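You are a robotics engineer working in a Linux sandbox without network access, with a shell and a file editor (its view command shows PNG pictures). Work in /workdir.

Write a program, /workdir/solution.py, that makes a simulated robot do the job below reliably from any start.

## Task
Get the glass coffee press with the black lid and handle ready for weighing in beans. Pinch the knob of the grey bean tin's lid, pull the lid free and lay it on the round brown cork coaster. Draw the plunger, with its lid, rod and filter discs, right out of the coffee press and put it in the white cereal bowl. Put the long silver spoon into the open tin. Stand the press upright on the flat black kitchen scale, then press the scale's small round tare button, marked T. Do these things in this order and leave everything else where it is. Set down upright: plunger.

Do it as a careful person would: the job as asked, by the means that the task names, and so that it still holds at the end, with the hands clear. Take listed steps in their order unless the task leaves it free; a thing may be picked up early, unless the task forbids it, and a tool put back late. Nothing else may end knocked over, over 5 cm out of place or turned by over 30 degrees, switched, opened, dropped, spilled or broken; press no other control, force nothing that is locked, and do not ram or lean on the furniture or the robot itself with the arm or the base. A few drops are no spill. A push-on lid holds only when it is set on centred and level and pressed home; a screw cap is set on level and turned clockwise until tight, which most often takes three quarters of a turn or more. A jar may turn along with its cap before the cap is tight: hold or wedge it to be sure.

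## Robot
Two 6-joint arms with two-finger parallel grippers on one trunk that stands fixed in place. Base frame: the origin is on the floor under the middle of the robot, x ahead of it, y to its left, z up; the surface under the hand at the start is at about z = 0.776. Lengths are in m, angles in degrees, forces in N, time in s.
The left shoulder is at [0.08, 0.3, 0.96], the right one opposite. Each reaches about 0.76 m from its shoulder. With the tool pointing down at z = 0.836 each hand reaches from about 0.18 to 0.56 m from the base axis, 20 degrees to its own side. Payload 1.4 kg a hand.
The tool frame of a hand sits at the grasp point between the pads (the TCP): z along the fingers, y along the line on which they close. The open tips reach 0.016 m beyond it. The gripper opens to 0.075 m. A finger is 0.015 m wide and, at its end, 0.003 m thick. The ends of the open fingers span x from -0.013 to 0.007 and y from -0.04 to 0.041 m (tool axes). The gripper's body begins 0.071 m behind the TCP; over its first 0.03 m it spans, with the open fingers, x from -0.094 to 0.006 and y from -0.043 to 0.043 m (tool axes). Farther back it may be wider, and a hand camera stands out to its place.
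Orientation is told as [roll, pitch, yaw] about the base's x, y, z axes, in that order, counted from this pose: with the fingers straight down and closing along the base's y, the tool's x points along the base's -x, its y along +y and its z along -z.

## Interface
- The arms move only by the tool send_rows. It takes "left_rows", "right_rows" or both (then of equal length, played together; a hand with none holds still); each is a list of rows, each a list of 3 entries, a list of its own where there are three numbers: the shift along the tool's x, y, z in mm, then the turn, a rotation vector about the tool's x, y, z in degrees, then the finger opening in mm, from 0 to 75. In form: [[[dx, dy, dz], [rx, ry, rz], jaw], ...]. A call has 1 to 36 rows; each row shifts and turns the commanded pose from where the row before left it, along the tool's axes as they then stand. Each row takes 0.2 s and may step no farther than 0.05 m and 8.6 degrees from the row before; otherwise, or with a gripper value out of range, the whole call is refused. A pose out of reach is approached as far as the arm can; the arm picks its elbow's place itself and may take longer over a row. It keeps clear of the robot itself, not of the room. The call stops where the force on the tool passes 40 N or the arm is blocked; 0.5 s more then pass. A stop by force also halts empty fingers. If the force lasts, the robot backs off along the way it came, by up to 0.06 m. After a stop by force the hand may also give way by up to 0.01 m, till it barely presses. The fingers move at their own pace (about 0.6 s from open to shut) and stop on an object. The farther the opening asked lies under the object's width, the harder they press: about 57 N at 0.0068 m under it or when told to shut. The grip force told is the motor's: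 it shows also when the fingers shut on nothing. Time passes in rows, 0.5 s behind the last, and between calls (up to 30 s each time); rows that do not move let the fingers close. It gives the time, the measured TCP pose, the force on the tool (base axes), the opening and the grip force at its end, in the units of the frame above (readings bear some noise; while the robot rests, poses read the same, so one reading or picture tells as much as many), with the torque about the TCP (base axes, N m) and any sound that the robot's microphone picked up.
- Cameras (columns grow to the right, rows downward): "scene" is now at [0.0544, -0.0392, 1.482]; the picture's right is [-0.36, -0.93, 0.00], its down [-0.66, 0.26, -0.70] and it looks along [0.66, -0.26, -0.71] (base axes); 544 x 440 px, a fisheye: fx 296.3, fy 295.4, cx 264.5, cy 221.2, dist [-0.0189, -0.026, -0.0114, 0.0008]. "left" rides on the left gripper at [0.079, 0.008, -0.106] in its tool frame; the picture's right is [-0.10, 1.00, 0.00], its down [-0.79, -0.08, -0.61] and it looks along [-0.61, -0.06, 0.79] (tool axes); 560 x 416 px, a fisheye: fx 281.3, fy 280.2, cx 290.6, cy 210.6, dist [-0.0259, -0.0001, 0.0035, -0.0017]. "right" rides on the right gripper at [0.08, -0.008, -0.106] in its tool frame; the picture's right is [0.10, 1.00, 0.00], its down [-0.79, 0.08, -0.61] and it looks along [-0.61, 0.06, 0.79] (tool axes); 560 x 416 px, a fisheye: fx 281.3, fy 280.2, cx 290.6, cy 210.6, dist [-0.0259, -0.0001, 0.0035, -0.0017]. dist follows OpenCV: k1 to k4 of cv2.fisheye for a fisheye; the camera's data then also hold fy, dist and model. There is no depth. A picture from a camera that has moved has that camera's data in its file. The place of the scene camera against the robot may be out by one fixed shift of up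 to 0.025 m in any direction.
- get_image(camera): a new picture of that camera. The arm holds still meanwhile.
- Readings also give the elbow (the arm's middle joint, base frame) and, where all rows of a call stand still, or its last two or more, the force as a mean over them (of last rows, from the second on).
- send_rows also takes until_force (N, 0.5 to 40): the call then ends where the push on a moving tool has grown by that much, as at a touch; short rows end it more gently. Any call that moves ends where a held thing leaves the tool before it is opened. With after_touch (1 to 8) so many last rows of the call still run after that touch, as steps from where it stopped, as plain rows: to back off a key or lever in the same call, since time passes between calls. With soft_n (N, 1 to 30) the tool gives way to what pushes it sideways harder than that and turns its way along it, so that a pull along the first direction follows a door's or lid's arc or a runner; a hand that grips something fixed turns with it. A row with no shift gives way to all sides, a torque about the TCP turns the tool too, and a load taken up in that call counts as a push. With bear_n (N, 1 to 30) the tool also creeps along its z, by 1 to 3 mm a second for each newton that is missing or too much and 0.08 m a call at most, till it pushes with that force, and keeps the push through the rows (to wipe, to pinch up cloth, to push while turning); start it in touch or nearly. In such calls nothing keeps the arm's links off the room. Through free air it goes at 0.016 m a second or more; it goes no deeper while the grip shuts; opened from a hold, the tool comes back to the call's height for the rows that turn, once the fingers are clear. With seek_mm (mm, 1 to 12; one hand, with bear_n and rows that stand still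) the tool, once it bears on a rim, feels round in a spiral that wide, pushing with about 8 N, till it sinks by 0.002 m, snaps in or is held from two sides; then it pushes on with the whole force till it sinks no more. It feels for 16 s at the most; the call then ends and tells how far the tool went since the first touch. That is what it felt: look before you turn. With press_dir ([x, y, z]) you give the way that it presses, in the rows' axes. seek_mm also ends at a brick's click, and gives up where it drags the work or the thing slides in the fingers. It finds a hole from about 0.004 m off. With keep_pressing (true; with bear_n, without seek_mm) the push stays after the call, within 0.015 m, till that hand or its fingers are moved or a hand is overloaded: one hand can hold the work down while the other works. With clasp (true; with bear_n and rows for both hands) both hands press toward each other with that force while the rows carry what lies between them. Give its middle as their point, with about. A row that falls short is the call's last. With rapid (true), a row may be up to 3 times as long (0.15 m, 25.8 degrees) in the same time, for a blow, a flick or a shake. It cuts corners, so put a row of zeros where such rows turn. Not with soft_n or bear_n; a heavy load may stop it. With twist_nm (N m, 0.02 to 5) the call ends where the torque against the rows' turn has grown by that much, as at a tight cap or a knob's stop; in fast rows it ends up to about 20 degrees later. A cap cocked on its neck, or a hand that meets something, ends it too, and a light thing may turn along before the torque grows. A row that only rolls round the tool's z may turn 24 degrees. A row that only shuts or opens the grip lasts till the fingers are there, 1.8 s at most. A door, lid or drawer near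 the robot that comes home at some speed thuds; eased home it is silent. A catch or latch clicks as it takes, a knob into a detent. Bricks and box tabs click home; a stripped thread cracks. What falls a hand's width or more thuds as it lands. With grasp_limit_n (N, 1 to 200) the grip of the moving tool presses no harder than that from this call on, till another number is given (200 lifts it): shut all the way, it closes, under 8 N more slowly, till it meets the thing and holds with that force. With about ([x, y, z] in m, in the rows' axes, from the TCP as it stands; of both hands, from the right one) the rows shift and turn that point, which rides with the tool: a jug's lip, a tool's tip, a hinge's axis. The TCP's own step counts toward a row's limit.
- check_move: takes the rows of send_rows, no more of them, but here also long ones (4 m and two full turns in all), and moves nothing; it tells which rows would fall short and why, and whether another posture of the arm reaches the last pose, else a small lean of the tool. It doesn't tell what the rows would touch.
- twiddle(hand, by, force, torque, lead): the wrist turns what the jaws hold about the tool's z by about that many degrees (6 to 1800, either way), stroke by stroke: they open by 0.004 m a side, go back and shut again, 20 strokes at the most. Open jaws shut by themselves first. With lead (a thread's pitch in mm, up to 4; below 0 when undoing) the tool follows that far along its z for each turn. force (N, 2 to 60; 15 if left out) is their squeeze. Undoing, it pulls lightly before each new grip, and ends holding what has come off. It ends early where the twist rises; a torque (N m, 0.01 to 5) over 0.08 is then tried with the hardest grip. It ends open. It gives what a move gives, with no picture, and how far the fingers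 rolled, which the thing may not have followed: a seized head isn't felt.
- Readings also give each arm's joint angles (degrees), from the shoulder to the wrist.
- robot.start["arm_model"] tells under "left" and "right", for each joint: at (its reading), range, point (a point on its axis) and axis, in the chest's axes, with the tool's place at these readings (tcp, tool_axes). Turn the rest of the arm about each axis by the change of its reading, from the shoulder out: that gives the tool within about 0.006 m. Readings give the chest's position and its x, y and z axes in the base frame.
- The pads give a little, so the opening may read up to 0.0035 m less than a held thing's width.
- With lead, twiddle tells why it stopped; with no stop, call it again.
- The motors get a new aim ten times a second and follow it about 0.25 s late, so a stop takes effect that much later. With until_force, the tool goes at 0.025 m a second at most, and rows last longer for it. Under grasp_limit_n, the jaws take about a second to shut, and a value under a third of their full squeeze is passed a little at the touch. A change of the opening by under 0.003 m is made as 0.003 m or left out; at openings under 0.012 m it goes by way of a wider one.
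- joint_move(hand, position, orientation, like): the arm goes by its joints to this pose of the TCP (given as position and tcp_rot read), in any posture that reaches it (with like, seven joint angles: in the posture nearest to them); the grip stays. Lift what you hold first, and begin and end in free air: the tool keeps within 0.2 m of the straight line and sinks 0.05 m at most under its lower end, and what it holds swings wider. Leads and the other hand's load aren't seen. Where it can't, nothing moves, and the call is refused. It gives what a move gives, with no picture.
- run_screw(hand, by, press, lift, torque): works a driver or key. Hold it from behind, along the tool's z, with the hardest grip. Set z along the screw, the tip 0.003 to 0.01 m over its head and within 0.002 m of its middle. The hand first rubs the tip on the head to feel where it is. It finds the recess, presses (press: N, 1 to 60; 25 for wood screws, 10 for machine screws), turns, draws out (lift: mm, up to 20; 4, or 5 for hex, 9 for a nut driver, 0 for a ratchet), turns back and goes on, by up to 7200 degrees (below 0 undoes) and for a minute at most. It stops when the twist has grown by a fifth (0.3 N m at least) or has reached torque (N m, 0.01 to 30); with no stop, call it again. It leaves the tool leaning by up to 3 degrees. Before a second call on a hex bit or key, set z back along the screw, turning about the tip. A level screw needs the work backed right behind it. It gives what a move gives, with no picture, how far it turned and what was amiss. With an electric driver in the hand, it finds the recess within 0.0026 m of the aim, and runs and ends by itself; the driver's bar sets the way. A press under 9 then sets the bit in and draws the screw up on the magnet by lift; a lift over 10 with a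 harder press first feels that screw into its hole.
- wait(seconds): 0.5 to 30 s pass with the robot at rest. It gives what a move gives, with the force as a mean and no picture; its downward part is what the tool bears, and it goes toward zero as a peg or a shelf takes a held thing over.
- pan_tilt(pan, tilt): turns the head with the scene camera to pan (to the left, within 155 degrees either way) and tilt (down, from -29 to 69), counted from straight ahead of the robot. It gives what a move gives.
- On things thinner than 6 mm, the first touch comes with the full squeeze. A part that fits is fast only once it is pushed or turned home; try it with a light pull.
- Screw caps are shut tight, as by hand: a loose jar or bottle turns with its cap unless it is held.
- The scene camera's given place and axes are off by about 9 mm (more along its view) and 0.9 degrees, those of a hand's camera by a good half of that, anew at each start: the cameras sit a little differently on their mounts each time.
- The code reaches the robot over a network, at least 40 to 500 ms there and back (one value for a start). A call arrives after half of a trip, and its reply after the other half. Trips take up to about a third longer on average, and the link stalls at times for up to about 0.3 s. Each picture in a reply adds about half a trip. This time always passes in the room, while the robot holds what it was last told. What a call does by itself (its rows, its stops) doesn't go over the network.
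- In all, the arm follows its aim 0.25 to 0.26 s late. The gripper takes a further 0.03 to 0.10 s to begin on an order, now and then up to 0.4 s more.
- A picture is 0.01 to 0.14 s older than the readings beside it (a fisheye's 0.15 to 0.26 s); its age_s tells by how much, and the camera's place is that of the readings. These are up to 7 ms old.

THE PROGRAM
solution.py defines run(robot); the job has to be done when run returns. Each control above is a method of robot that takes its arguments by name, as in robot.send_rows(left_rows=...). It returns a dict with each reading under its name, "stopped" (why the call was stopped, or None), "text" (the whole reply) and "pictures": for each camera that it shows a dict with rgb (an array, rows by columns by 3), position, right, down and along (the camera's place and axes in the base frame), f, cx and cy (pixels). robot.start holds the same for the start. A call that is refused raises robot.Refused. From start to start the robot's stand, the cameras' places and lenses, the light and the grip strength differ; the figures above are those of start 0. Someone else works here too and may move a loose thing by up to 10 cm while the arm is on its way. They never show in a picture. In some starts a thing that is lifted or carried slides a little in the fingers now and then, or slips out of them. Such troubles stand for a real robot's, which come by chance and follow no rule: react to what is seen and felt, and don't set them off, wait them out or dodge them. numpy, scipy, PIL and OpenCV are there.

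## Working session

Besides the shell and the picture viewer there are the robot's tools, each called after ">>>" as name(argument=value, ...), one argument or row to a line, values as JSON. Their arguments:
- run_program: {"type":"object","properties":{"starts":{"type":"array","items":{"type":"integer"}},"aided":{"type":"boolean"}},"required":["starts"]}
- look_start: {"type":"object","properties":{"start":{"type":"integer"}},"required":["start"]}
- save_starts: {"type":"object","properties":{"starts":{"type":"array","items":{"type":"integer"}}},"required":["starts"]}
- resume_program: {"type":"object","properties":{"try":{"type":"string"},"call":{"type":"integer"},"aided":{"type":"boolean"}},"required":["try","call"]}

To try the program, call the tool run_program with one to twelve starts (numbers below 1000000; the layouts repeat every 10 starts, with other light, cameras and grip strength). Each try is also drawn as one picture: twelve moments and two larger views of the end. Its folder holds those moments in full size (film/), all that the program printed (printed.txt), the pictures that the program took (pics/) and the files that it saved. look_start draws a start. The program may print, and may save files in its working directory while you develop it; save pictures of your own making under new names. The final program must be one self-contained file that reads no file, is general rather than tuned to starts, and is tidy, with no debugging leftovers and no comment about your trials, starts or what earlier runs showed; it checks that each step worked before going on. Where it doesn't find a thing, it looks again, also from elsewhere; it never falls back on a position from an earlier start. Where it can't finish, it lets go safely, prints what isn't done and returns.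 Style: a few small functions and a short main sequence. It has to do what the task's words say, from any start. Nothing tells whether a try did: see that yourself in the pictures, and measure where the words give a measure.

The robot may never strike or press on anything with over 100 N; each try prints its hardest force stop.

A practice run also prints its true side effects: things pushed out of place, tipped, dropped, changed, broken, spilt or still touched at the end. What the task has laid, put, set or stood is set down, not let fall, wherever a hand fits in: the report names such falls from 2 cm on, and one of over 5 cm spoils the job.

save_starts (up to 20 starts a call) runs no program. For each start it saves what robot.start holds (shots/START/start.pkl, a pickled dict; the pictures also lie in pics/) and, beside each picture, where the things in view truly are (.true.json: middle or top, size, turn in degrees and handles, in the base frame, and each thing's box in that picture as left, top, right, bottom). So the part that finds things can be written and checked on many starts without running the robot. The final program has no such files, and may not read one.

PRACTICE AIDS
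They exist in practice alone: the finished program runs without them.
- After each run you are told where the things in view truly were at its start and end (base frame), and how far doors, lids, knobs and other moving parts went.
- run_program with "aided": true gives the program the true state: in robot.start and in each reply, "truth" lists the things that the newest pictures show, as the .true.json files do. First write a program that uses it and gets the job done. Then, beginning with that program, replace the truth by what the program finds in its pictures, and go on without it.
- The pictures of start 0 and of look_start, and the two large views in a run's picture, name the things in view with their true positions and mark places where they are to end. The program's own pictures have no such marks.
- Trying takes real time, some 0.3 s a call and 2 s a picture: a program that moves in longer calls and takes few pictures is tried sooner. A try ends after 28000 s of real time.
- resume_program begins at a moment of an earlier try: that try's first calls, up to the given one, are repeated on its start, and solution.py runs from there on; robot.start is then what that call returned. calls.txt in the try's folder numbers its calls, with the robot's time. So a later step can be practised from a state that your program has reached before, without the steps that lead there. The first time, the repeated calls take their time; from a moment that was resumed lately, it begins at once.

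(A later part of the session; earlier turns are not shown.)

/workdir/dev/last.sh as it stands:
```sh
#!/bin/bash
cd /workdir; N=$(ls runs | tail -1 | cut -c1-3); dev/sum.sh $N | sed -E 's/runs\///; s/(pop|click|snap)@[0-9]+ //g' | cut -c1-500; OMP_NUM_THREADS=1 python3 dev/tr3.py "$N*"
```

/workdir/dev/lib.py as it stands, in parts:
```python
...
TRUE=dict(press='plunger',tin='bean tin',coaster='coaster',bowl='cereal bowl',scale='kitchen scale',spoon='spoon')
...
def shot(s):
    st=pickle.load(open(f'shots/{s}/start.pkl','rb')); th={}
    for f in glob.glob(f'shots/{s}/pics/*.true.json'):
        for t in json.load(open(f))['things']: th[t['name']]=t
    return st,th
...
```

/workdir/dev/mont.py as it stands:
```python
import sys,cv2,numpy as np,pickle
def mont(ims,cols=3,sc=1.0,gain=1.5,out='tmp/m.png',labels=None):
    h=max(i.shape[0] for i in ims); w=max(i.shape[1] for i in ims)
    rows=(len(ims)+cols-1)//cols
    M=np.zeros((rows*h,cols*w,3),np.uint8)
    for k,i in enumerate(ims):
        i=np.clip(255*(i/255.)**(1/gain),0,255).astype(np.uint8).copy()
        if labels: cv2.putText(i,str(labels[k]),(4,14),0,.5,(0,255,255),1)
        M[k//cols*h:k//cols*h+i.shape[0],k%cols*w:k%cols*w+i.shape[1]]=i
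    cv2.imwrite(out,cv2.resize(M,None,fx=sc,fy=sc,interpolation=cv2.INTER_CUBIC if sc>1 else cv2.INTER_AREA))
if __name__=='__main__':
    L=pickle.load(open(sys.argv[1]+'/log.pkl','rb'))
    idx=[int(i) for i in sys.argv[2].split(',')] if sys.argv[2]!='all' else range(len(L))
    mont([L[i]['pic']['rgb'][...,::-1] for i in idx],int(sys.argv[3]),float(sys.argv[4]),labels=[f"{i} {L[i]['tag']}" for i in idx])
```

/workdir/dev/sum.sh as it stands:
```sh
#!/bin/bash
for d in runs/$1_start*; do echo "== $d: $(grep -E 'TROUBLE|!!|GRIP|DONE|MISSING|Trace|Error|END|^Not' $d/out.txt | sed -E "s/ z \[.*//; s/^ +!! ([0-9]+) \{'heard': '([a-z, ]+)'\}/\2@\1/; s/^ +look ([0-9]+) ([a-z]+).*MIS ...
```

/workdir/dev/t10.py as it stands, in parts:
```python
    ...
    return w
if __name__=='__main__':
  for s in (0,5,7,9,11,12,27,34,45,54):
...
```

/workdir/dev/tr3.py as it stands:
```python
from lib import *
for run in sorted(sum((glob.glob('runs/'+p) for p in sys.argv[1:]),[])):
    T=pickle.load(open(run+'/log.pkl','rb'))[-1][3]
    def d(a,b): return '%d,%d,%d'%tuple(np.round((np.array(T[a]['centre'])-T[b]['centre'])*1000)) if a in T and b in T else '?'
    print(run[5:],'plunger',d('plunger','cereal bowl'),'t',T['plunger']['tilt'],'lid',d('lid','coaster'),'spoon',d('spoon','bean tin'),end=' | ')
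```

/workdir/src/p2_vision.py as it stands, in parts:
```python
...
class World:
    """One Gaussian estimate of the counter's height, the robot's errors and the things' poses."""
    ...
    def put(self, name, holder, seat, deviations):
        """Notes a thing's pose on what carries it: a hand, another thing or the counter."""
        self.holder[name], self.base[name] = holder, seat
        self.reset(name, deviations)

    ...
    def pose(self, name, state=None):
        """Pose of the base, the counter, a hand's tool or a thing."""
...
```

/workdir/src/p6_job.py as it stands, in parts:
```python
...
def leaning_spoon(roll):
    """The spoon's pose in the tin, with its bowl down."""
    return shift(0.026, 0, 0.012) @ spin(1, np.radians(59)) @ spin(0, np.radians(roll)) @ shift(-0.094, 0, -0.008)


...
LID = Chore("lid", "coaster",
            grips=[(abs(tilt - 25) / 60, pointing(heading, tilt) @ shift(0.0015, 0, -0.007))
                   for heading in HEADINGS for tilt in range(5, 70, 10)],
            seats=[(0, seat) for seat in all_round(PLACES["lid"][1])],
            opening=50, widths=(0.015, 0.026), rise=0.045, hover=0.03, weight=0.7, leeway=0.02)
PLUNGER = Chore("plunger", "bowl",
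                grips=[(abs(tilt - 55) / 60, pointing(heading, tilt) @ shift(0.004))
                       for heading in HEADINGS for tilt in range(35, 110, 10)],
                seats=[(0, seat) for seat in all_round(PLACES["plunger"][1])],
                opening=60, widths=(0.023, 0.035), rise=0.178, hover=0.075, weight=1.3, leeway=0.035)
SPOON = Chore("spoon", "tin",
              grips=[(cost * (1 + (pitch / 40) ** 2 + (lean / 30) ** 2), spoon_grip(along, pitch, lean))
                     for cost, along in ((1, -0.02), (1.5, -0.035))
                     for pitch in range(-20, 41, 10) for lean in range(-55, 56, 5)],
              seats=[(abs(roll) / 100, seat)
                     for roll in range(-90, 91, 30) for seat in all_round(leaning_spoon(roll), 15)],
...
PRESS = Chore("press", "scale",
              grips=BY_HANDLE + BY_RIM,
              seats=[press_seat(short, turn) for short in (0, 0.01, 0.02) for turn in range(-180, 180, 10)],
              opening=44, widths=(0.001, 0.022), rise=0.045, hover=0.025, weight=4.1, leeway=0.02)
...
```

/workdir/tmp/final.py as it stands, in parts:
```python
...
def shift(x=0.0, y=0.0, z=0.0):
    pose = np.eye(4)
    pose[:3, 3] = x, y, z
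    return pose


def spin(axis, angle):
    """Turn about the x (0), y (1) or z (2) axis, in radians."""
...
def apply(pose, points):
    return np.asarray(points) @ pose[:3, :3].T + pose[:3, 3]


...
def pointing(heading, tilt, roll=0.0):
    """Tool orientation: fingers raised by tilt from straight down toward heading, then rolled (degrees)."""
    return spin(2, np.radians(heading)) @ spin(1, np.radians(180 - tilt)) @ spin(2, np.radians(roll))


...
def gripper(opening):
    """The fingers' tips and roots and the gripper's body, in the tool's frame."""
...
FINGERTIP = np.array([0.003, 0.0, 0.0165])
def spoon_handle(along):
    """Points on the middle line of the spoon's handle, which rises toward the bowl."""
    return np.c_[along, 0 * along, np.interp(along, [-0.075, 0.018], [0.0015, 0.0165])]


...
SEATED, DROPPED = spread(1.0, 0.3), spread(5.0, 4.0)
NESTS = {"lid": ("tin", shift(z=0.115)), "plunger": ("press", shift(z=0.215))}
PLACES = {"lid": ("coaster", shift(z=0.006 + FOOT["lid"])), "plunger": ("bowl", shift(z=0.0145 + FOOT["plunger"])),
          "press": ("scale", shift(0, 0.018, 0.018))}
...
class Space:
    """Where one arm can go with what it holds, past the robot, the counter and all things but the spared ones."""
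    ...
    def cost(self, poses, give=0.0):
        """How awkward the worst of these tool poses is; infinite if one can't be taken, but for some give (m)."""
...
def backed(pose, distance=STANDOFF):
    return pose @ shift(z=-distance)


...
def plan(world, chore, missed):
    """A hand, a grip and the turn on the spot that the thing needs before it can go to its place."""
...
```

View /workdir/runs/042_start306/film.png

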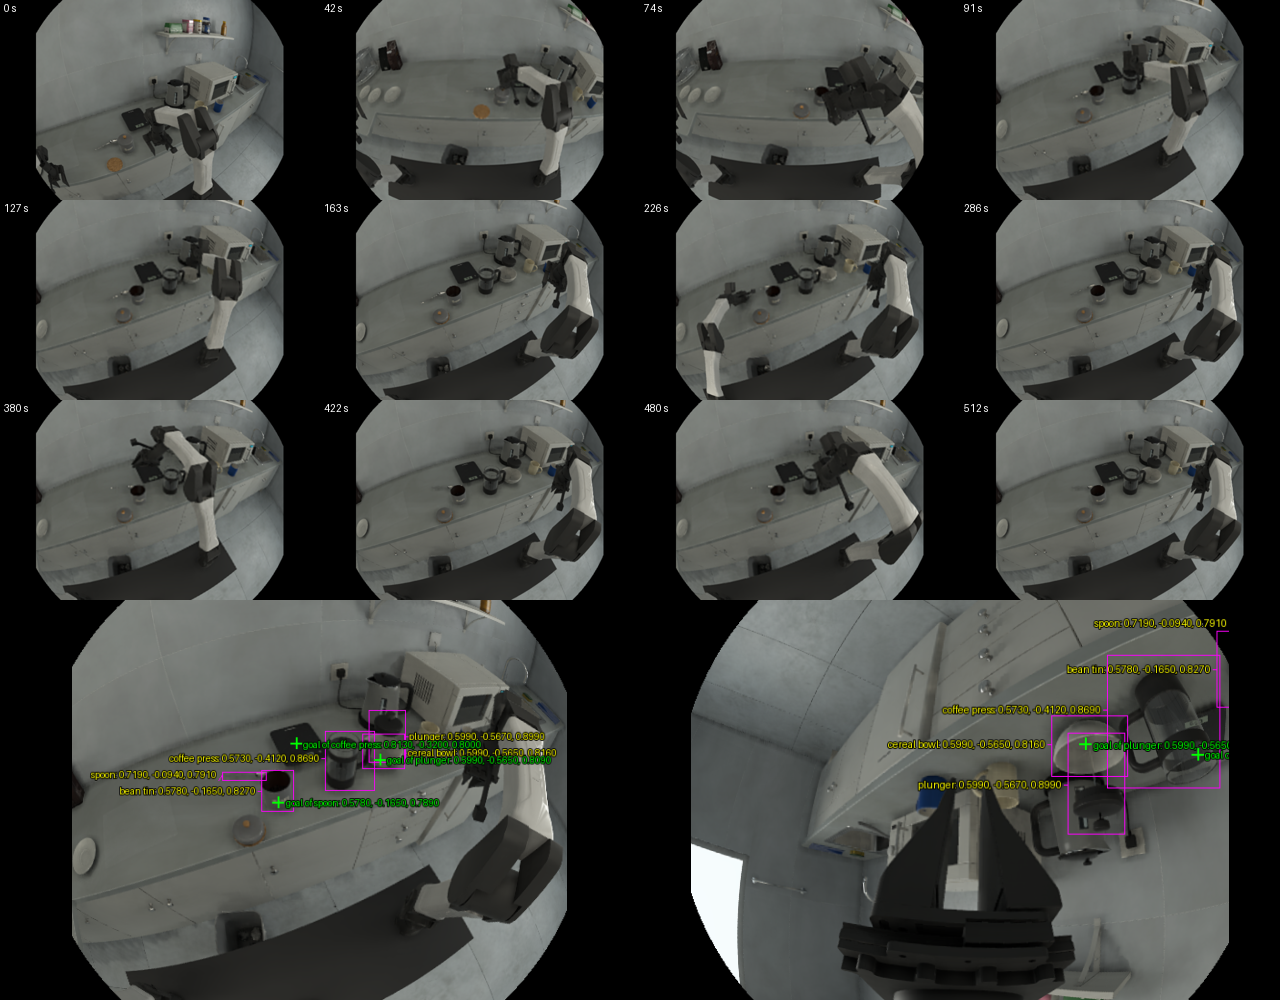

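View /workdir/runs/042_start307/film.png

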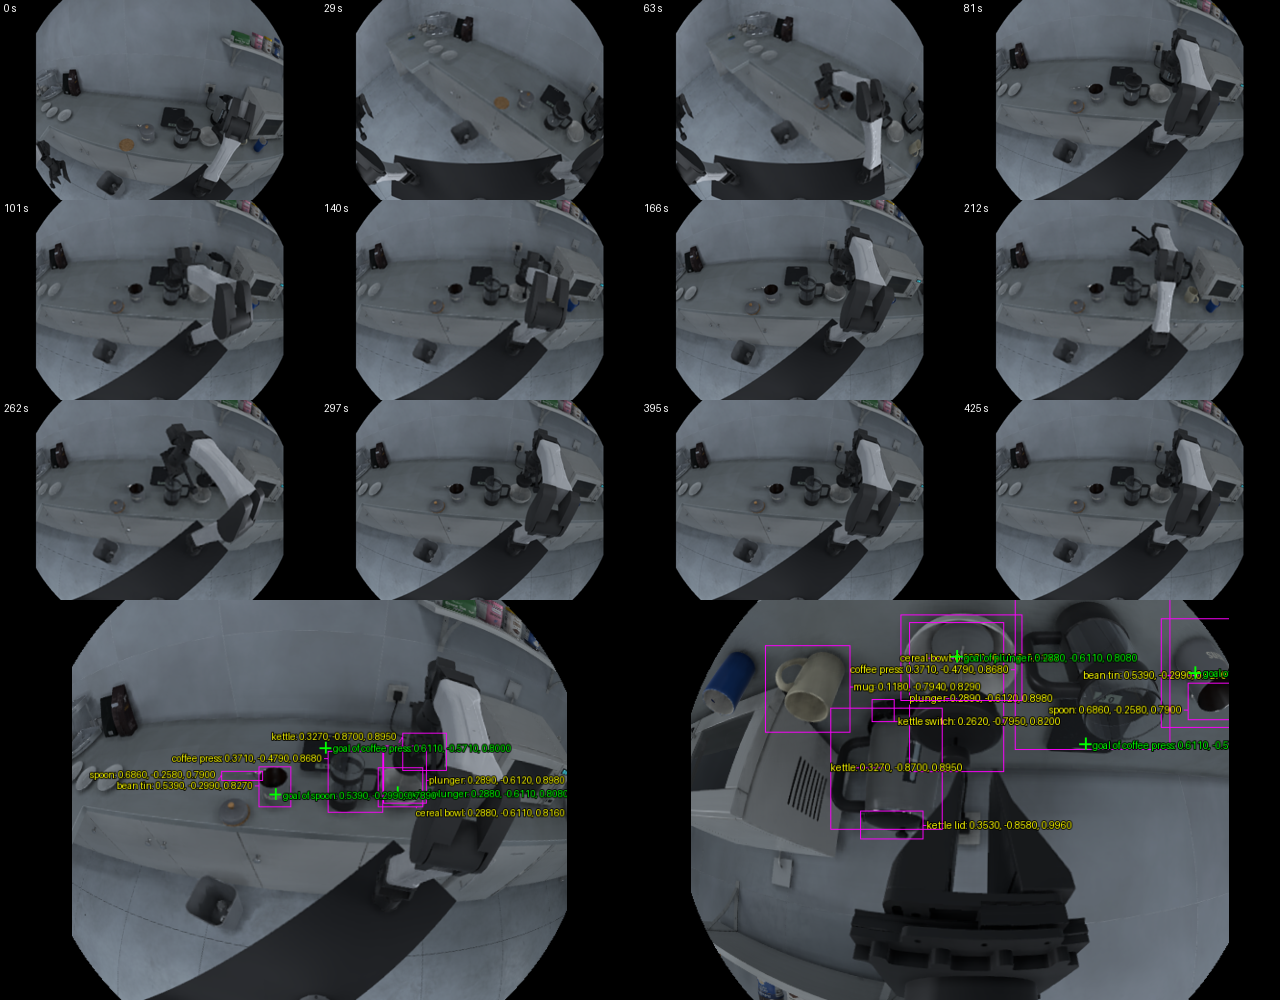

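```bash
cd /workdir && cp solution.py tmp/solution_v1.py && cp -r src tmp/src_v1 && ls dev | tr '\n' ' ' && cat dev/lib.py | head -80 && cat dev/debug.py | head -150
```

```text
S.json aid_spoon.py cam.py debug.py e1.py e2.py e3.py e4.py e5.py e6.py e7.py e8.py e9.py ed.py force_back.py kin.py last.sh lay.py lay2.py lib.py mkspoon.py mkx.py mont.py pics.py rig0.py smoke.py sum.sh t0.py t1.py t10.py t11.py t12.py t13.py t14.py t15.py t16.py t17.py t18.py t2.py t20.py t21.py t22.py t23.py t24.py t25.py t26.py t27.py t28.py t29.py t3.py t30.py t31.py t32.py t33.py t34.py t35.py t36.py t4.py t40.py t41.py t42.py t43.py t44.py t45.py t46.py t47.py t48.py t49.py t5.py t6.py t7.py t8.py t9.py tr.py tr2.py tr3.py vis.py x1.py x2.py import sys,pickle,glob,time,json
sys.path.insert(0,'/workdir/dev')
from mont import mont
LAST={}
def DEBUG(view,scores): LAST.update(scores)
for f in sorted(glob.glob('/workdir/src/p*.py')): exec(compile(open(f).read(),f,'exec'))
np.set_printoptions(suppress=True,linewidth=200)
TRUE=dict(press='plunger',tin='bean tin',coaster='coaster',bowl='cereal bowl',scale='kitchen scale',spoon='spoon')
def truepose(T,m):
    z=[T[k]['foot_top_z'][0] for k in ('bean tin','coaster','cereal bowl','kitchen scale') if k in T][0]
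    t=T[TRUE[m]]; return shift(*t['centre'][:2],z)@spin(2,np.radians(t['yaw']))
def overlay(w,v,rgb):
    im=rgb[...,::-1].copy(); names=w.things+([v.camera] if v.camera in SIDE else [])
    for n,P in zip(names,w.in_camera(v,names,w.mean)):
        for u,vv in v.project(apply(P,w.contour(v,n,P)[0])):
            if 0<=u<im.shape[1]-1 and 0<=vv<im.shape[0]-1: im[int(round(vv)),int(round(u))]=(0,255,0)
    return im
def fmt(sc): return ' '.join(f'{k}:{a/max(b,1):.2f}/{b}' for k,(a,b,*_) in sc.items())
def shot(s):
    st=pickle.load(open(f'shots/{s}/start.pkl','rb')); th={}
    for f in glob.glob(f'shots/{s}/pics/*.true.json'):
        for t in json.load(open(f))['things']: th[t['name']]=t
    return st,th
def looks(run):
    """(index, world, view, rgb, truth) for each look of a run"""
    L=pickle.load(open(run+'/log.pkl','rb')); n=-1; last=L[0][2]
    for c,a,r,t in L:
        if c!='get_image': last=r; continue
        n+=1
        if 'world' in a:
            w=World.__new__(World); w.__dict__=a['world']; p=r['pictures'][a['camera']]
            yield n,w,View(a['camera'],p,last),p['rgb'],t
def spoon_true(w,T):
    t=T['spoon']; off=w.pose('tin')[:2,3]-np.array(T['bean tin']['centre'][:2]) if w.known('tin') else 0
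    return shift(*(np.array(t['centre'][:2])+off),w.counter)@spin(2,np.radians(t['yaw']))
def rect(w,v,img,P,xs,ys,z):
    X,Y=np.meshgrid(xs,ys); pts=np.dstack([X,Y,z(X) if callable(z) else 0*X+z])
    return sample(img,v.project(apply(w.in_camera(v,['base'],w.mean)[0]@P,pts)))

# ================= development layer (not part of the final program)
import sys, pickle, time, traceback
np.set_printoptions(suppress=True,linewidth=200)
_REPLAY=False; _LOG=[]; _TRUTH={}; _SC={}; _NP=[0]; _R=[None]
_TN=dict(tin='bean tin',coaster='coaster',bowl='cereal bowl',scale='kitchen scale',spoon='spoon',lid='lid',plunger='plunger',press='coffee press')
_TP=dict(tin=[0,0,.045],coaster=[0,0,.003],bowl=[0,0,.034],scale=[0,0,.009],spoon=[0,0,.008],lid=[0,0,-.017],plunger=[0,0,-.092],press=[.027,0,.0865])
def _err(w,n):
    t=_TRUTH.get(_TN[n])
    if not t or not w.known(n): return ''
    P=w.pose(n); e=np.round((apply(P,_TP[n])-t['centre'])*1000).astype(int)
    y=' y%d'%((np.degrees(np.arctan2(P[1,0],P[0,0]))-t['yaw']+180)%360-180) if n in TURNS else ''
    tl=' t%.0f/%d'%(tilt_of(P),t.get('tilt',0)) if tilt_of(P)>1.5 or t.get('tilt',0)>1 else ''
    return '(%d,%d,%d%s%s)'%(*e,y,tl)
class _Spy:
    def __init__(s,robot):
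        s.r=robot; s.Refused=robot.Refused; s.start=robot.start; s.note('start',{},s.start)
    def note(s,c,a,r):
        for x in r.get('truth') or []: _TRUTH[x['name']]=x
        _LOG.append((c,a,r,dict(_TRUTH)))
        if c=='get_image': _NP[0]+=1
        ex={k:v for k,v in r.items() if k=='heard' or 'reach' in k or (k=='stopped' and v)}
        if ex: print('    !!',len(_LOG)-1,ex)
    def __getattr__(s,c):
        def f(**a):
            r=getattr(s.r,c)(**a); s.note(c,a,r); return r
        return f
def _wrap(owner,name,after,before=None):
    old=owner[name] if isinstance(owner,dict) else getattr(owner,name)
    def f(*a,**k):
        if before: before(*a,**k)
        r=old(*a,**k); after(r,*a,**k); return r
    if isinstance(owner,dict): owner[name]=f
    else: setattr(owner,name,f)
def _fmt(w): return ' '.join(f'{k}:{a/max(b,1):.2f}/{b}'+(f'w{c:.2f}' if c<.45 else '')+(_err(w,k) if k in _TN else '') for k,(a,b,c) in _SC.items())
def _show(tag):
    def f(r,s,h,pose=None,*a,**k):
        w=s.world; R=s.readings; P=w.pose(h)
        e='err %s %.1f'%(np.round((P-pose)[:3,3]*1000).astype(int),gap(P,pose)[1]) if np.shape(pose)==(4,4) else pose
        print('    .',tag,len(_LOG)-1,h[0],R['time_s'],e,'lag',np.round(np.degrees(w.joints[h]-s.aim[h]),1),'Fz',R[h+'_force'][2],'w',R[h+'_width'],'q',np.round(np.degrees(w.joints[h])).astype(int))
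    return f
_wrap(World,'fit',lambda r,*a:_SC.update(r[2]))
_wrap(Rig,'look',lambda r,s,c,*a:print('  look',_NP[0]-1,c,_fmt(s.world),'MISSING' if False in r[1].values() else ''),lambda *a:_SC.clear())
for _n in ('move','settle','reach','bear','set_jaw'): _wrap(Rig,_n,_show(_n))
_wrap(Search,'everywhere',lambda r,s,*a:print('    search',[(round(float(x),2),np.round(p[:2,3],2).tolist()) for x,p in sorted(r,key=lambda x:-x[0])[:3]]))
_wrap(Search,'polish',lambda r,*a:_R.__setitem__(0,r))
_G=globals()
_wrap(_G,'locate',lambda r,w,v,n,*a:print('  locate',n,r,w.holder.get(n),_fmt(w),_err(w,n) if n=='spoon' else ''),lambda *a:_SC.clear())
_wrap(_G,'note_spoon',lambda r,w,s,p:print('  spoon',r,'%.2f'%s,_err(w,'spoon')))
_wrap(_G,"is_done",lambda r,w,v,c:print("DONE" if r else "  not yet",c.thing))
_wrap(_G,'plan',lambda r,w,c,f:print('GRIP',c.thing,r[0],'z',np.round(r[1][:3,2],2),'turn %.1f'%r[2],'cpu %.0f'%time.process_time()))
_wrap(_G,'let_go',lambda r,s,*a:print('  released',*[n+_err(s.world,n) for n in s.world.things]))
_run=run
def run(robot):
    out=sys.stdout
    if not _REPLAY: sys.stdout=open('out.txt','w',buffering=1)
    try: _run(_Spy(robot))
    except Exception: print(traceback.format_exc())
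    finally:
        print('END cpu %.0f'%time.process_time()); sys.stdout=out
        if not _REPLAY: pickle.dump(_LOG,open('log.pkl','wb'))
import copy
_WORLDS=[]
_wrap(Rig,'look',lambda r,s,c,*a:_LOG[-1][1].__setitem__('world',copy.deepcopy(s.world.__dict__)))
_wrap(_G,'bed_in',_show('bed_in'))

def _ti(s,*a): print('TROUBLE',*a); Exception.__init__(s,*a)
Trouble.__init__=_ti
_wrap(_G,'shows_zero',lambda r,*a:print('DONE tare' if r else 'TROUBLE not zero'))
def _route(r,s,a,b):
    path=[a,*r]; room=np.min([s.clearances(q) for x,y in zip(path,path[1:]) for q in np.linspace(x,y,12)],0); ends=np.minimum(s.clearances(a),s.clearances(b))
    k=np.argmax(np.exp(-room/.03)-np.exp(-ends/.03)); z=[links(s.hand,q)[-1][2,3] for q in path]
    if ends[k]-room[k]>.005 and room[k]<.07 or z[1]!=z[0] or z[2]!=z[3]: print('      route room %.0f/%.0f obst %d up %.2f %.2f cpu %.1f'%(room[k]*1000,ends[k]*1000,k,z[1]-z[0],z[2]-z[3],time.process_time()-_T0[0]))
_T0=[0]
_wrap(Space,'route',_route,lambda *a:_T0.__setitem__(0,time.process_time()))
_wrap(Rig,'steer',lambda r,s,h,m:print('    . steer',np.round(m[:3,3]*1000),s.readings[h+'_position'],s.readings[h+'_force']))
```

```bash
cd /workdir && cat dev/lay2.py | head -50; cat > dev/u1.py <<'E'
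from lib import *
import collections
C=collections.Counter()
for s in range(120):
    st,T=shot(s)
    t=T.get('bean tin')
    if not t: print(s,'no tin'); continue
    C[(round(t['centre'][0],2),round(t['centre'][1],2),t['yaw'],s%10)]+=1
for k,v in sorted(C.items(),key=lambda x:(x[0][3],x[0][0])): print(k,v)
E
OMP_NUM_THREADS=1 python3 dev/u1.py
```

```text
import json,pickle,glob,sys
import numpy as np
for s in sorted(int(p.split('/')[1]) for p in glob.glob('shots/*')):
    th={}
    for f in glob.glob(f'shots/{s}/pics/*.true.json'):
        for t in json.load(open(f))['things']: th[t['name']]=t
    d=pickle.load(open(f'shots/{s}/start.pkl','rb'))
    t=th['bean tin']; a=np.radians(t['yaw']+90); R=np.array([[np.cos(a),np.sin(a)],[-np.sin(a),np.cos(a)]])
    o=''
    for n in ['coaster','spoon','plunger','cereal bowl','kitchen scale pan','mug']:
        if n in th:
            c=np.array(th[n].get('centre',th[n].get('top')))[:2]-t['centre'][:2]
            o+=' %s %s %d'%(n[:3],np.round(R@c*1000).astype(int),th[n]['yaw']-t['yaw'])
    print(s,t['centre'][:2],t['foot_top_z'][0],t['yaw'],o,d['pictures']['scene']['f'],d['pictures']['left']['f'])
(0.44, 0.14, -94.0, 0) 12
(0.51, 0.07, -95.0, 1) 11
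(0.58, -0.19, -95.0, 1) 1
(0.25, 0.6, -4.0, 2) 1
(0.47, 0.11, -94.0, 2) 11
(0.47, 0.11, -96.0, 3) 11
(0.49, 0.28, -51.0, 3) 1
(0.49, 0.1, -90.0, 4) 8
(0.59, -0.14, -90.0, 4) 4
(0.45, 0.09, -91.0, 5) 9
(0.59, -0.16, -91.0, 5) 3
(0.43, 0.14, -91.0, 6) 11
(0.58, -0.17, -91.0, 6) 1
(0.49, 0.12, -88.0, 7) 11
(0.54, -0.3, -133.0, 7) 1
(0.48, 0.07, -95.0, 8) 12
(0.46, 0.11, -97.0, 9) 11
(0.57, -0.2, -97.0, 9) 1
```

```bash
cd /workdir && cat > dev/u2.py <<'E'
from lib import *
seen=set()
for f in sorted(glob.glob('runs/*/log.pkl')):
    s=f.split('start')[1].split('/')[0]
    try: L=pickle.load(open(f,'rb'))
    except Exception as e: continue
    if len(L[0])<4: continue
    out=[]
    for (c0,a0,r0,T0),(c,a,r,T) in zip(L,L[1:]):
        for n in ('spoon','bean tin','coffee press','cereal bowl','coaster','kitchen scale'):
            if n in T and n in T0:
                d=np.array(T[n]['centre'])-T0[n]['centre']
                if np.hypot(*d[:2])>0.025 and abs(d[2])<0.0015 and T[n]['centre'][2]-L[0][3].get(n,T0[n])['centre'][2]<0.002:
                    out.append('%s %s %s y%d'%(n,T0[n]['centre'][:2],np.round(d[:2]*1000),T[n]['yaw']-T0[n]['yaw']))
    key=(s,tuple(out))
    if key not in seen and len(L)>150: print(f[5:-8],len(L),out); seen.add(key)
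E
OMP_NUM_THREADS=1 python3 dev/u2.py | cut -c1-170
```

```text
Traceback (most recent call last):
  File "/workdir/dev/u2.py", line 9, in <module>
    for (c0,a0,r0,T0),(c,a,r,T) in zip(L,L[1:]):
        ^^^^^^^^^^^^^
ValueError: too many values to unpack (expected 4)
```

```bash
cd /workdir && sed -i 's/if len(L\[0\])<4: continue/if len(L[0])!=4: continue/' dev/u2.py && OMP_NUM_THREADS=1 python3 dev/u2.py > tmp/u2.txt; grep -c . tmp/u2.txt; grep -v '\[\]' tmp/u2.txt | cut -c1-170;  grep '\[\]' tmp/u2.txt | sed 's/.*start//; s/ .*//' | tr '\n' ' '
```

```text
74
014_start1 167 ['spoon [0.596, 0.189] [27. 44.] y-2']
014_start3 183 ['spoon [0.564, 0.233] [86. -1.] y-12']
018_start13 184 ['coffee press [0.448, -0.135] [-7. 98.] y4']
018_start14 168 ['coffee press [0.494, -0.142] [29. 57.] y7']
020_start11 278 ['spoon [0.675, -0.068] [ 24. -11.] y-32', 'spoon [0.699, -0.079] [-46.  36.] y0']
020_start15 189 ['spoon [0.529, 0.219] [ 71. -43.] y1']
020_start34 239 ['spoon [0.674, -0.014] [ 65. -15.] y-2', 'spoon [0.739, -0.029] [-80. -69.] y196']
022_start18 180 ['coffee press [0.46, -0.18] [13. 97.] y9']
027_start66 180 ['coffee press [0.573, -0.412] [49. 38.] y2']
028_start202 189 ['spoon [0.564, 0.232] [83.  9.] y-1']
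028_start211 175 ['coffee press [0.484, -0.179] [51. 75.] y6']
030_start213 177 ['coffee press [0.448, -0.135] [36. 73.] y6']
031_start9 245 ['spoon [0.664, -0.084] [ -3. -69.] y0', 'spoon [0.661, -0.153] [ -1. -29.] y1']
033_start95 211 ['spoon [0.674, -0.034] [-52.  53.] y7']
035_start228 193 ['spoon [0.57, 0.189] [ 34. -58.] y2']
035_start94 193 ['spoon [0.674, -0.014] [-12.  54.] y0']
037_start227 335 ['spoon [0.57, 0.25] [-3. 55.] y0', 'bean tin [0.494, 0.114] [-21.  22.] y-6']
040_start226 312 ['coffee press [0.429, -0.108] [ 8. 61.] y4']
041_start233 178 ['coffee press [0.448, -0.135] [38. 56.] y7']
041_start234 190 ['spoon [0.573, 0.236] [-62.  33.] y8']
041_start235 189 ['spoon [0.529, 0.219] [-52.  54.] y4']
5 0 2 4 6 8 11 9 12 7 16 17 19 20 27 34 45 54 66 84 94 95 30 200 201 203 204 205 206 207 208 209 210 212 214 215 216 217 218 219 220 221 222 224 225 226 227 223 229 230 231 232 236 
```

```bash
cd /workdir && cat > dev/ideal.py <<'E'
from lib import *
REL=dict(coaster=(-0.120,-0.085),spoon=(-0.130,0.080),press=(0.22,0.0),bowl=(0.40,0.031),scale=(0.15,0.221),tin=(0,0))
STANDS={'n0':(0.44,0.135,-94),'n1':(0.505,0.067,-95),'f1':(0.584,-0.191,-95),'f4':(0.594,-0.144,-90),'f6':(0.578,-0.165,-91),'f9':(0.57,-0.2,-97),'s7':(0.539,-0.299,-133),'s3':(0.49,0.28,-51),'s2':(0.25,0.6,-4)}
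ST=pickle.load(open('shots/0/start.pkl','rb'))
def ideal(stand,stage):
    x,y,yaw=STANDS[stand] if isinstance(stand,str) else stand
    w=World(ST); F=shift(x,y)@spin(2,np.radians(yaw))
    for n,(a,b) in REL.items(): w.put(n,'counter',F@shift(a,b),SEATED)
    for n,(h,s) in NESTS.items(): w.put(n,h,s,SEATED)
    for n in ('lid','plunger')[:stage]: w.put(n,*PLACES[n],SEATED)
    if stage>2: w.put('spoon','tin',leaning_spoon(0),SEATED)
    if stage>3: w.put('press',*PLACES['press'],SEATED)
    return w
if __name__=='__main__':
    for s in (0,27,103):
        st,T=shot(s); t=T['bean tin']; w=ideal((*t['centre'][:2],t['yaw']),0); print(t['centre'],t['yaw'])
        for n in REL:
            if TRUE[n] in T: print('  ',n,np.round(w.pose(n)[:2,3]-T[TRUE[n]]['centre'][:2],3),end='')
        print()
    for k in STANDS:
        o=[]
        for i,c in enumerate((LID,PLUNGER,SPOON,PRESS)):
            t0=time.time()
            try: h,g,turn=plan(ideal(k,i),c,[]); o.append('%s %s z%s turn %.1f (%.1fs)'%(c.thing,h,np.round(g[:3,2],2),turn,time.time()-t0))
            except Trouble as e: o.append('%s FAIL (%.1fs)'%(c.thing,time.time()-t0))
        print(k,' | '.join(o))
E
OMP_NUM_THREADS=1 python3 dev/ideal.py
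```

```text
[0.44, 0.135, 0.821] -94.0
   coaster [0.001 0.001]   spoon [-0.  0.]   press [0.001 0.001]   bowl [0.002 0.001]   scale [0.001 0.001]   tin [0. 0.]
[0.539, -0.299, 0.827] -133.0
   spoon [ 0. -0.]   press [-0.    -0.001]   bowl [ 0.001 -0.002]   scale [ 0.    -0.001]   tin [0. 0.]
[0.491, 0.282, 0.826] -51.0
   coaster [0.    0.001]   spoon [ 0.    -0.001]   press [-0.002 -0.001]   bowl [-0.001 -0.001]   tin [0. 0.]
n0 lid left z[ 0.11  0.41 -0.91] turn 0.0 (0.2s) | plunger right z[-0.41  0.71 -0.57] turn 0.0 (0.1s) | spoon left z[-0.    0.09 -1.  ] turn 0.0 (0.5s) | press left z[ 0.    0.96 -0.28] turn 0.0 (0.2s)
n1 lid left z[ 0.21  0.37 -0.91] turn 0.0 (0.1s) | plunger right z[-0.41  0.71 -0.57] turn 0.0 (0.1s) | spoon left z[-0.    0.17 -0.98] turn 0.0 (0.2s) | press right z[ 0.    0.96 -0.28] turn 0.0 (0.1s)
f1 lid right z[-0.15  0.55 -0.82] turn 0.0 (0.1s) | plunger right z[ 0.    0.91 -0.42] turn 0.0 (0.1s) | spoon left z[ 0.17  0.7  -0.7 ] turn 0.0 (0.1s) | press right z[ 0.    0.96 -0.28] turn 0.0 (0.1s)
f4 lid right z[-0.15  0.55 -0.82] turn 0.0 (0.1s) | plunger right z[ 0.    0.91 -0.42] turn 0.0 (0.1s) | spoon left z[ 0.17  0.56 -0.81] turn 0.0 (0.2s) | press right z[ 0.    0.98 -0.17] turn 0.0 (0.1s)
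f6 lid right z[-0.15  0.55 -0.82] turn 0.0 (0.1s) | plunger right z[ 0.23  0.88 -0.42] turn 0.0 (0.1s) | spoon left z[ 0.17  0.56 -0.81] turn 0.0 (0.2s) | press right z[ 0.    0.96 -0.28] turn 0.0 (0.1s)
f9 lid right z[-0.11  0.41 -0.91] turn 0.0 (0.1s) | plunger right z[ 0.    0.82 -0.57] turn 0.0 (0.1s) | spoon left z[ 0.17  0.7  -0.7 ] turn 0.0 (0.1s) | press right z[ 0.    0.96 -0.28] turn 0.0 (0.1s)
s7 lid right z[-0.3   0.3  -0.91] turn 0.0 (0.1s) | plunger right z[-0.21  0.79 -0.57] turn 0.0 (0.1s) | spoon FAIL (0.6s) | press right z[-0.41  0.71 -0.57] turn 0.0 (0.3s)
s3 lid left z[ 0.3   0.3  -0.91] turn 0.0 (0.2s) | plunger right z[0.   0.97 0.26] turn 0.0 (0.2s) | spoon left z[ 0.17 -0.09 -0.98] turn 0.0 (0.6s) | press right z[ 0.    0.96 -0.28] turn -0.8 (0.4s)
s2 lid left z[ 0.21  0.37 -0.91] turn 0.0 (0.2s) | plunger left z[ 0.68  0.68 -0.26] turn 0.0 (0.1s) | spoon left z[ 0.17 -0.09 -0.98] turn 0.0 (1.1s) | press left z[ 0.    0.96 -0.28] turn 0.0 (0.1s)
```

```bash
cd /workdir && cat > dev/u3.py <<'E'
from ideal import *
def grip2(along,pitch,lean,flip):
    grip = shift(*spoon_handle(along)[0]) @ spin(0, np.radians(lean)) @ pointing(180, pitch, flip) @ shift(0.001)
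    lowest = min(apply(grip, points)[:, 2].min() for points, _ in gripper(0.009)[:4])
    return shift(y=0.01 * grip[1, 2]) @ backed(grip, (lowest - 0.001) / grip[2, 2])
def feas(w,hand):
    here=Space(w,hand,0.4,['spoon']); th=w.pose('spoon'); out=[]
    for along in (-0.035,-0.02,0,0.015):
      for flip in (0,180):
        best=[]
        for pitch in range(-60,61,10):
            for lean in range(-70,71,5):
                g=grip2(along,pitch,lean,flip)
                c=here.cost([th@g,backed(th@g),shift(z=.035)@th@g])
                if c<np.inf: best.append((round(c,2),pitch,lean,round(apply(g,FINGERTIP)[2]*1000)))
        best.sort(); print('  ',hand,along,flip,len(best),[tuple(map(float,b)) for b in best[:4]])
if __name__=='__main__':
    w=ideal('s7',2); print('s7'); feas(w,'right')
    w=ideal('f6',2); w.put('spoon','counter',shift(0.719,-0.094)@spin(2,np.radians(-120)),SEATED); print('306'); feas(w,'right'); feas(w,'left')
E
OMP_NUM_THREADS=1 python3 dev/u3.py
```

```text
s7
   right -0.035 0 2 [(1.34, 50.0, 5.0, 4.0), (2.77, 50.0, 0.0, 4.0)]
   right -0.035 180 0 []
   right -0.02 0 3 [(1.22, 50.0, 5.0, 4.0), (1.58, 50.0, 0.0, 4.0), (1.8, 40.0, 10.0, 5.0)]
   right -0.02 180 0 []
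   right 0 0 3 [(1.33, 50.0, 0.0, 4.0), (1.73, 50.0, -5.0, 4.0), (1.96, 40.0, 5.0, 4.0)]
   right 0 180 0 []
   right 0.015 0 3 [(1.32, 40.0, 5.0, 4.0), (1.44, 50.0, -5.0, 4.0), (3.25, 50.0, -10.0, 5.0)]
   right 0.015 180 0 []
306
   right -0.035 0 0 []
   right -0.035 180 0 []
   right -0.02 0 0 []
   right -0.02 180 0 []
   right 0 0 0 []
   right 0 180 0 []
   right 0.015 0 0 []
   right 0.015 180 0 []
   left -0.035 0 0 []
   left -0.035 180 0 []
   left -0.02 0 0 []
   left -0.02 180 0 []
   left 0 0 0 []
   left 0 180 0 []
   left 0.015 0 0 []
   left 0.015 180 0 []
```

```bash
cd /workdir && cat src/p*.py dev/debug.py > solution.py; ls runs/042_start306/pics | wc -l; sed -n 1,400p runs/042_start306/calls.txt | sed -n 95,160p | cut -c1-110
```

```text
134
95 201.1 s get_image
96 203.5 s send_rows
97 203.8 s get_image
98 207.6 s send_rows
99 209.0 s send_rows
100 210.7 s send_rows
101 212.6 s send_rows
102 214.4 s send_rows
103 215.6 s send_rows
104 219.0 s send_rows
105 220.5 s send_rows
106 222.6 s send_rows
107 224.3 s send_rows
108 225.9 s send_rows
109 227.7 s send_rows
110 230.5 s send_rows
111 235.5 s send_rows
112 237.3 s joint_move
113 238.7 s pan_tilt
114 238.9 s get_image
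115 244.0 s send_rows
116 244.3 s get_image
117 249.1 s send_rows
118 249.3 s get_image
119 254.0 s send_rows
120 254.3 s get_image
121 258.9 s send_rows
122 259.2 s get_image
123 266.9 s send_rows
124 268.5 s joint_move
125 270.0 s send_rows
126 271.8 s joint_move
127 276.8 s send_rows
128 277.1 s get_image
129 282.5 s send_rows
130 284.4 s joint_move
131 285.6 s pan_tilt
132 285.9 s get_image
133 291.0 s send_rows
134 291.2 s get_image
135 296.0 s send_rows
136 296.3 s get_image
137 300.9 s send_rows
138 301.2 s get_image
139 306.0 s send_rows
140 306.3 s get_image
141 314.0 s send_rows
142 315.6 s joint_move
143 317.1 s send_rows
144 318.9 s joint_move
145 324.2 s send_rows
146 324.4 s get_image
147 326.6 s send_rows
148 326.9 s get_image
149 330.0 s send_rows
150 331.4 s send_rows
151 333.2 s send_rows
152 335.0 s send_rows
153 336.8 s send_rows
154 338.2 s send_rows
155 341.2 s send_rows
156 342.6 s send_rows
157 343.9 s send_rows
158 345.7 s send_rows
159 347.7 s send_rows
160 349.5 s send_rows
```

>>> run_program(
  starts=[306,103],
  aided=true,
)

```text
start 306: the program ran to its end; ended at 338 s after 173 calls; force stops 0; side effects: none; picture: runs/043_start306/film.png
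truly, at the start (base frame, m): bean tin middle [0.578, -0.165, 0.827], turned -91.0 degrees; plunger middle [0.573, -0.385, 0.906], turned -91.0 degrees; cereal bowl middle [0.599, -0.565, 0.816], turned -91.0 degrees; spoon middle [0.661, -0.037, 0.791], turned -91.0 degrees; coffee press middle [0.573, -0.412, 0.869], turned -91.0 degrees; kitchen scale pan top [0.813, -0.32, 0.8], turned -91.0 degrees; lid middle [0.578, -0.165, 0.88], turned -91.0 degrees; coaster middle [0.496, -0.043, 0.785], turned -91.0 degrees; clear plastic bag middle [0.689, 0.362, 0.783], its own corners [[0.545, 0.509, 0.784], [0.578, 0.185, 0.784], [0.834, 0.211, 0.785], [0.802, 0.534, 0.784]], 100% lying open; kitchen scale middle [0.795, -0.32, 0.791], turned -91.0 degrees; saucer middle [0.626, 0.63, 0.793], turned -11.0 degrees
truly, at the end (base frame, m): bean tin middle [0.578, -0.164, 0.827], turned -90.0 degrees; plunger middle [0.6, -0.567, 0.899], turned -99.0 degrees; cereal bowl middle [0.599, -0.565, 0.816], turned -91.0 degrees; spoon middle [0.578, -0.135, 0.858], turned -105.0 degrees; coffee press middle [0.793, -0.349, 0.887], turned -102.0 degrees; kitchen scale pan top [0.813, -0.32, 0.8], turned -91.0 degrees; kitchen scale tare button middle [0.708, -0.373, 0.801], slid to -0.0 (shut 0.0, open 0.002)
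truly, parts that move: kitchen scale tare button slides from 0 (shut) to 2 (open) mm: -0 at the start, -0 to 2 on the way, -0 at the end; kettle switch turns from 0 (shut) to 14 (open) degrees: 0 at the start, 0 to 0 on the way, 0 at the end; kettle lid turns from 0 (shut) to 82 (open) degrees: -0 at the start, -0 to -0 on the way, -0 at the end; top cutlery unit drawer slides from 0 (shut) to 437 (open) mm: 0 at the start, 0 to 0 on the way, 0 at the end; second cutlery unit drawer slides from 0 (shut) to 437 (open) mm: 0 at the start, 0 to 0 on the way, 0 at the end

start 103: the program ran to its end; ended at 94 s after 54 calls; force stops 0; side effects: none; picture: runs/043_start103/film.png
truly, at the start (base frame, m): bean tin middle [0.491, 0.282, 0.826], turned -51.0 degrees; plunger middle [0.631, 0.112, 0.905], turned -51.0 degrees; cereal bowl middle [0.768, -0.008, 0.815], turned -51.0 degrees; spoon middle [0.471, 0.434, 0.79], turned -51.0 degrees; coffee press middle [0.648, 0.092, 0.868], turned -51.0 degrees; kitchen scale pan top [0.77, 0.317, 0.799], turned -51.0 degrees; kitchen scale tare button middle [0.725, 0.209, 0.8], slid to -0.0 (shut 0.0, open 0.002); clear plastic bag middle [0.232, 0.755, 0.782], its own corners [[0.028, 0.772, 0.783], [0.263, 0.548, 0.783], [0.441, 0.734, 0.784], [0.206, 0.959, 0.783]], 100% lying open; coaster middle [0.349, 0.321, 0.784], turned -51.0 degrees; saucer middle [0.011, 0.917, 0.792], turned 29.0 degrees; lid middle [0.491, 0.282, 0.879], turned -51.0 degrees
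truly, at the end (base frame, m): bean tin middle [0.491, 0.281, 0.826], turned -51.0 degrees; plunger middle [0.631, 0.112, 0.905], turned -51.0 degrees; cereal bowl middle [0.768, -0.008, 0.815], turned -51.0 degrees; spoon middle [0.471, 0.434, 0.79], turned -51.0 degrees; coffee press middle [0.648, 0.092, 0.868], turned -51.0 degrees; kitchen scale pan top [0.77, 0.317, 0.799], turned -51.0 degrees; lid middle [0.351, 0.323, 0.809], turned -40.0 degrees; coaster middle [0.351, 0.321, 0.784], turned -51.0 degrees; clear plastic bag middle [0.232, 0.755, 0.782], its own corners [[0.028, 0.772, 0.783], [0.263, 0.548, 0.783], [0.441, 0.734, 0.784], [0.206, 0.959, 0.783]], 100% lying open
truly, parts that move: kitchen scale tare button slides from 0 (shut) to 2 (open) mm: -0 at the start, -0 to -0 on the way, -0 at the end
```

```bash
cd /workdir && dev/last.sh; ls runs/042_start306/pics | grep png | tr '\n' ' '; cat dev/mont.py
```

```text
== 043_start103: l [lid] T: no arm reaches both the plunger and the bowl Not done (no arm reaches both the plunger and the bowl): standing the plunger in the bowl; putting the spoon in the tin; END cpu 21 
== 043_start306: r [lid] r [plunger] l [spoon] r [press] [tare] END cpu 31 
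043_start103 plunger -137,120,90 t 0 lid 0,2,25 spoon -20,153,-36 | 043_start306 plunger 1,-2,83 t 2 lid 2,2,25 spoon 0,29,31 | 000_left.png 000_right.png 000_scene.png 010_scene.png 015_right.png 018_right.png 027_right.png 030_right.png 031_scene.png 043_right.png 048_scene.png 050_scene.png 055_right.png 057_right.png 067_right.png 070_right.png 071_scene.png 079_right.png 083_right.png 087_right.png 095_right.png 100_scene.png 102_scene.png 104_right.png 107_right.png 109_right.png 112_right.png 119_left.png 122_left.png 142_scene.png 144_right.png 146_right.png 149_right.png 151_right.png 158_left.png 163_scene.png 165_right.png 167_right.png 169_right.png 172_right.png 179_left.png 181_left.png 200_scene.png 202_right.png 204_right.png 206_right.png 209_right.png 213_scene.png 215_right.png 217_right.png 219_right.png 221_right.png 226_scene.png 228_right.png 230_right.png 232_right.png 234_right.png 239_scene.png 241_right.png 243_right.png 245_right.png 247_right.png 252_scene.png 254_right.png 256_right.png 258_right.png 260_right.png import sys,cv2,numpy as np,pickle
def mont(ims,cols=3,sc=1.0,gain=1.5,out='tmp/m.png',labels=None):
    h=max(i.shape[0] for i in ims); w=max(i.shape[1] for i in ims)
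    rows=(len(ims)+cols-1)//cols
    M=np.zeros((rows*h,cols*w,3),np.uint8)
    for k,i in enumerate(ims):
        i=np.clip(255*(i/255.)**(1/gain),0,255).astype(np.uint8).copy()
        if labels: cv2.putText(i,str(labels[k]),(4,14),0,.5,(0,255,255),1)
        M[k//cols*h:k//cols*h+i.shape[0],k%cols*w:k%cols*w+i.shape[1]]=i
    cv2.imwrite(out,cv2.resize(M,None,fx=sc,fy=sc,interpolation=cv2.INTER_CUBIC if sc>1 else cv2.INTER_AREA))
if __name__=='__main__':
    L=pickle.load(open(sys.argv[1]+'/log.pkl','rb'))
    idx=[int(i) for i in sys.argv[2].split(',')] if sys.argv[2]!='all' else range(len(L))
    mont([L[i]['pic']['rgb'][...,::-1] for i in idx],int(sys.argv[3]),float(sys.argv[4]),labels=[f"{i} {L[i]['tag']}" for i in idx])
```

```bash
cd /workdir && cat > dev/mp.py <<'E'
import sys,glob,cv2
sys.path.insert(0,'/workdir/dev')
from mont import mont
d=sys.argv[1]; ids=sys.argv[2].split(',')
fs=[glob.glob(f'{d}/pics/{i}_*.png')[0] for i in ids]
mont([cv2.imread(f) for f in fs],int(sys.argv[3]),float(sys.argv[4]),labels=ids)
E
python3 dev/mp.py runs/042_start306 107,119,122,146,158,167,179,181,204 3 0.85; ls runs/042_start306/film
```

```text
00_0s.png
01_42s.png
02_74s.png
03_91s.png
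04_127s.png
05_163s.png
06_226s.png
07_286s.png
08_380s.png
09_422s.png
10_480s.png
11_512s.png
```

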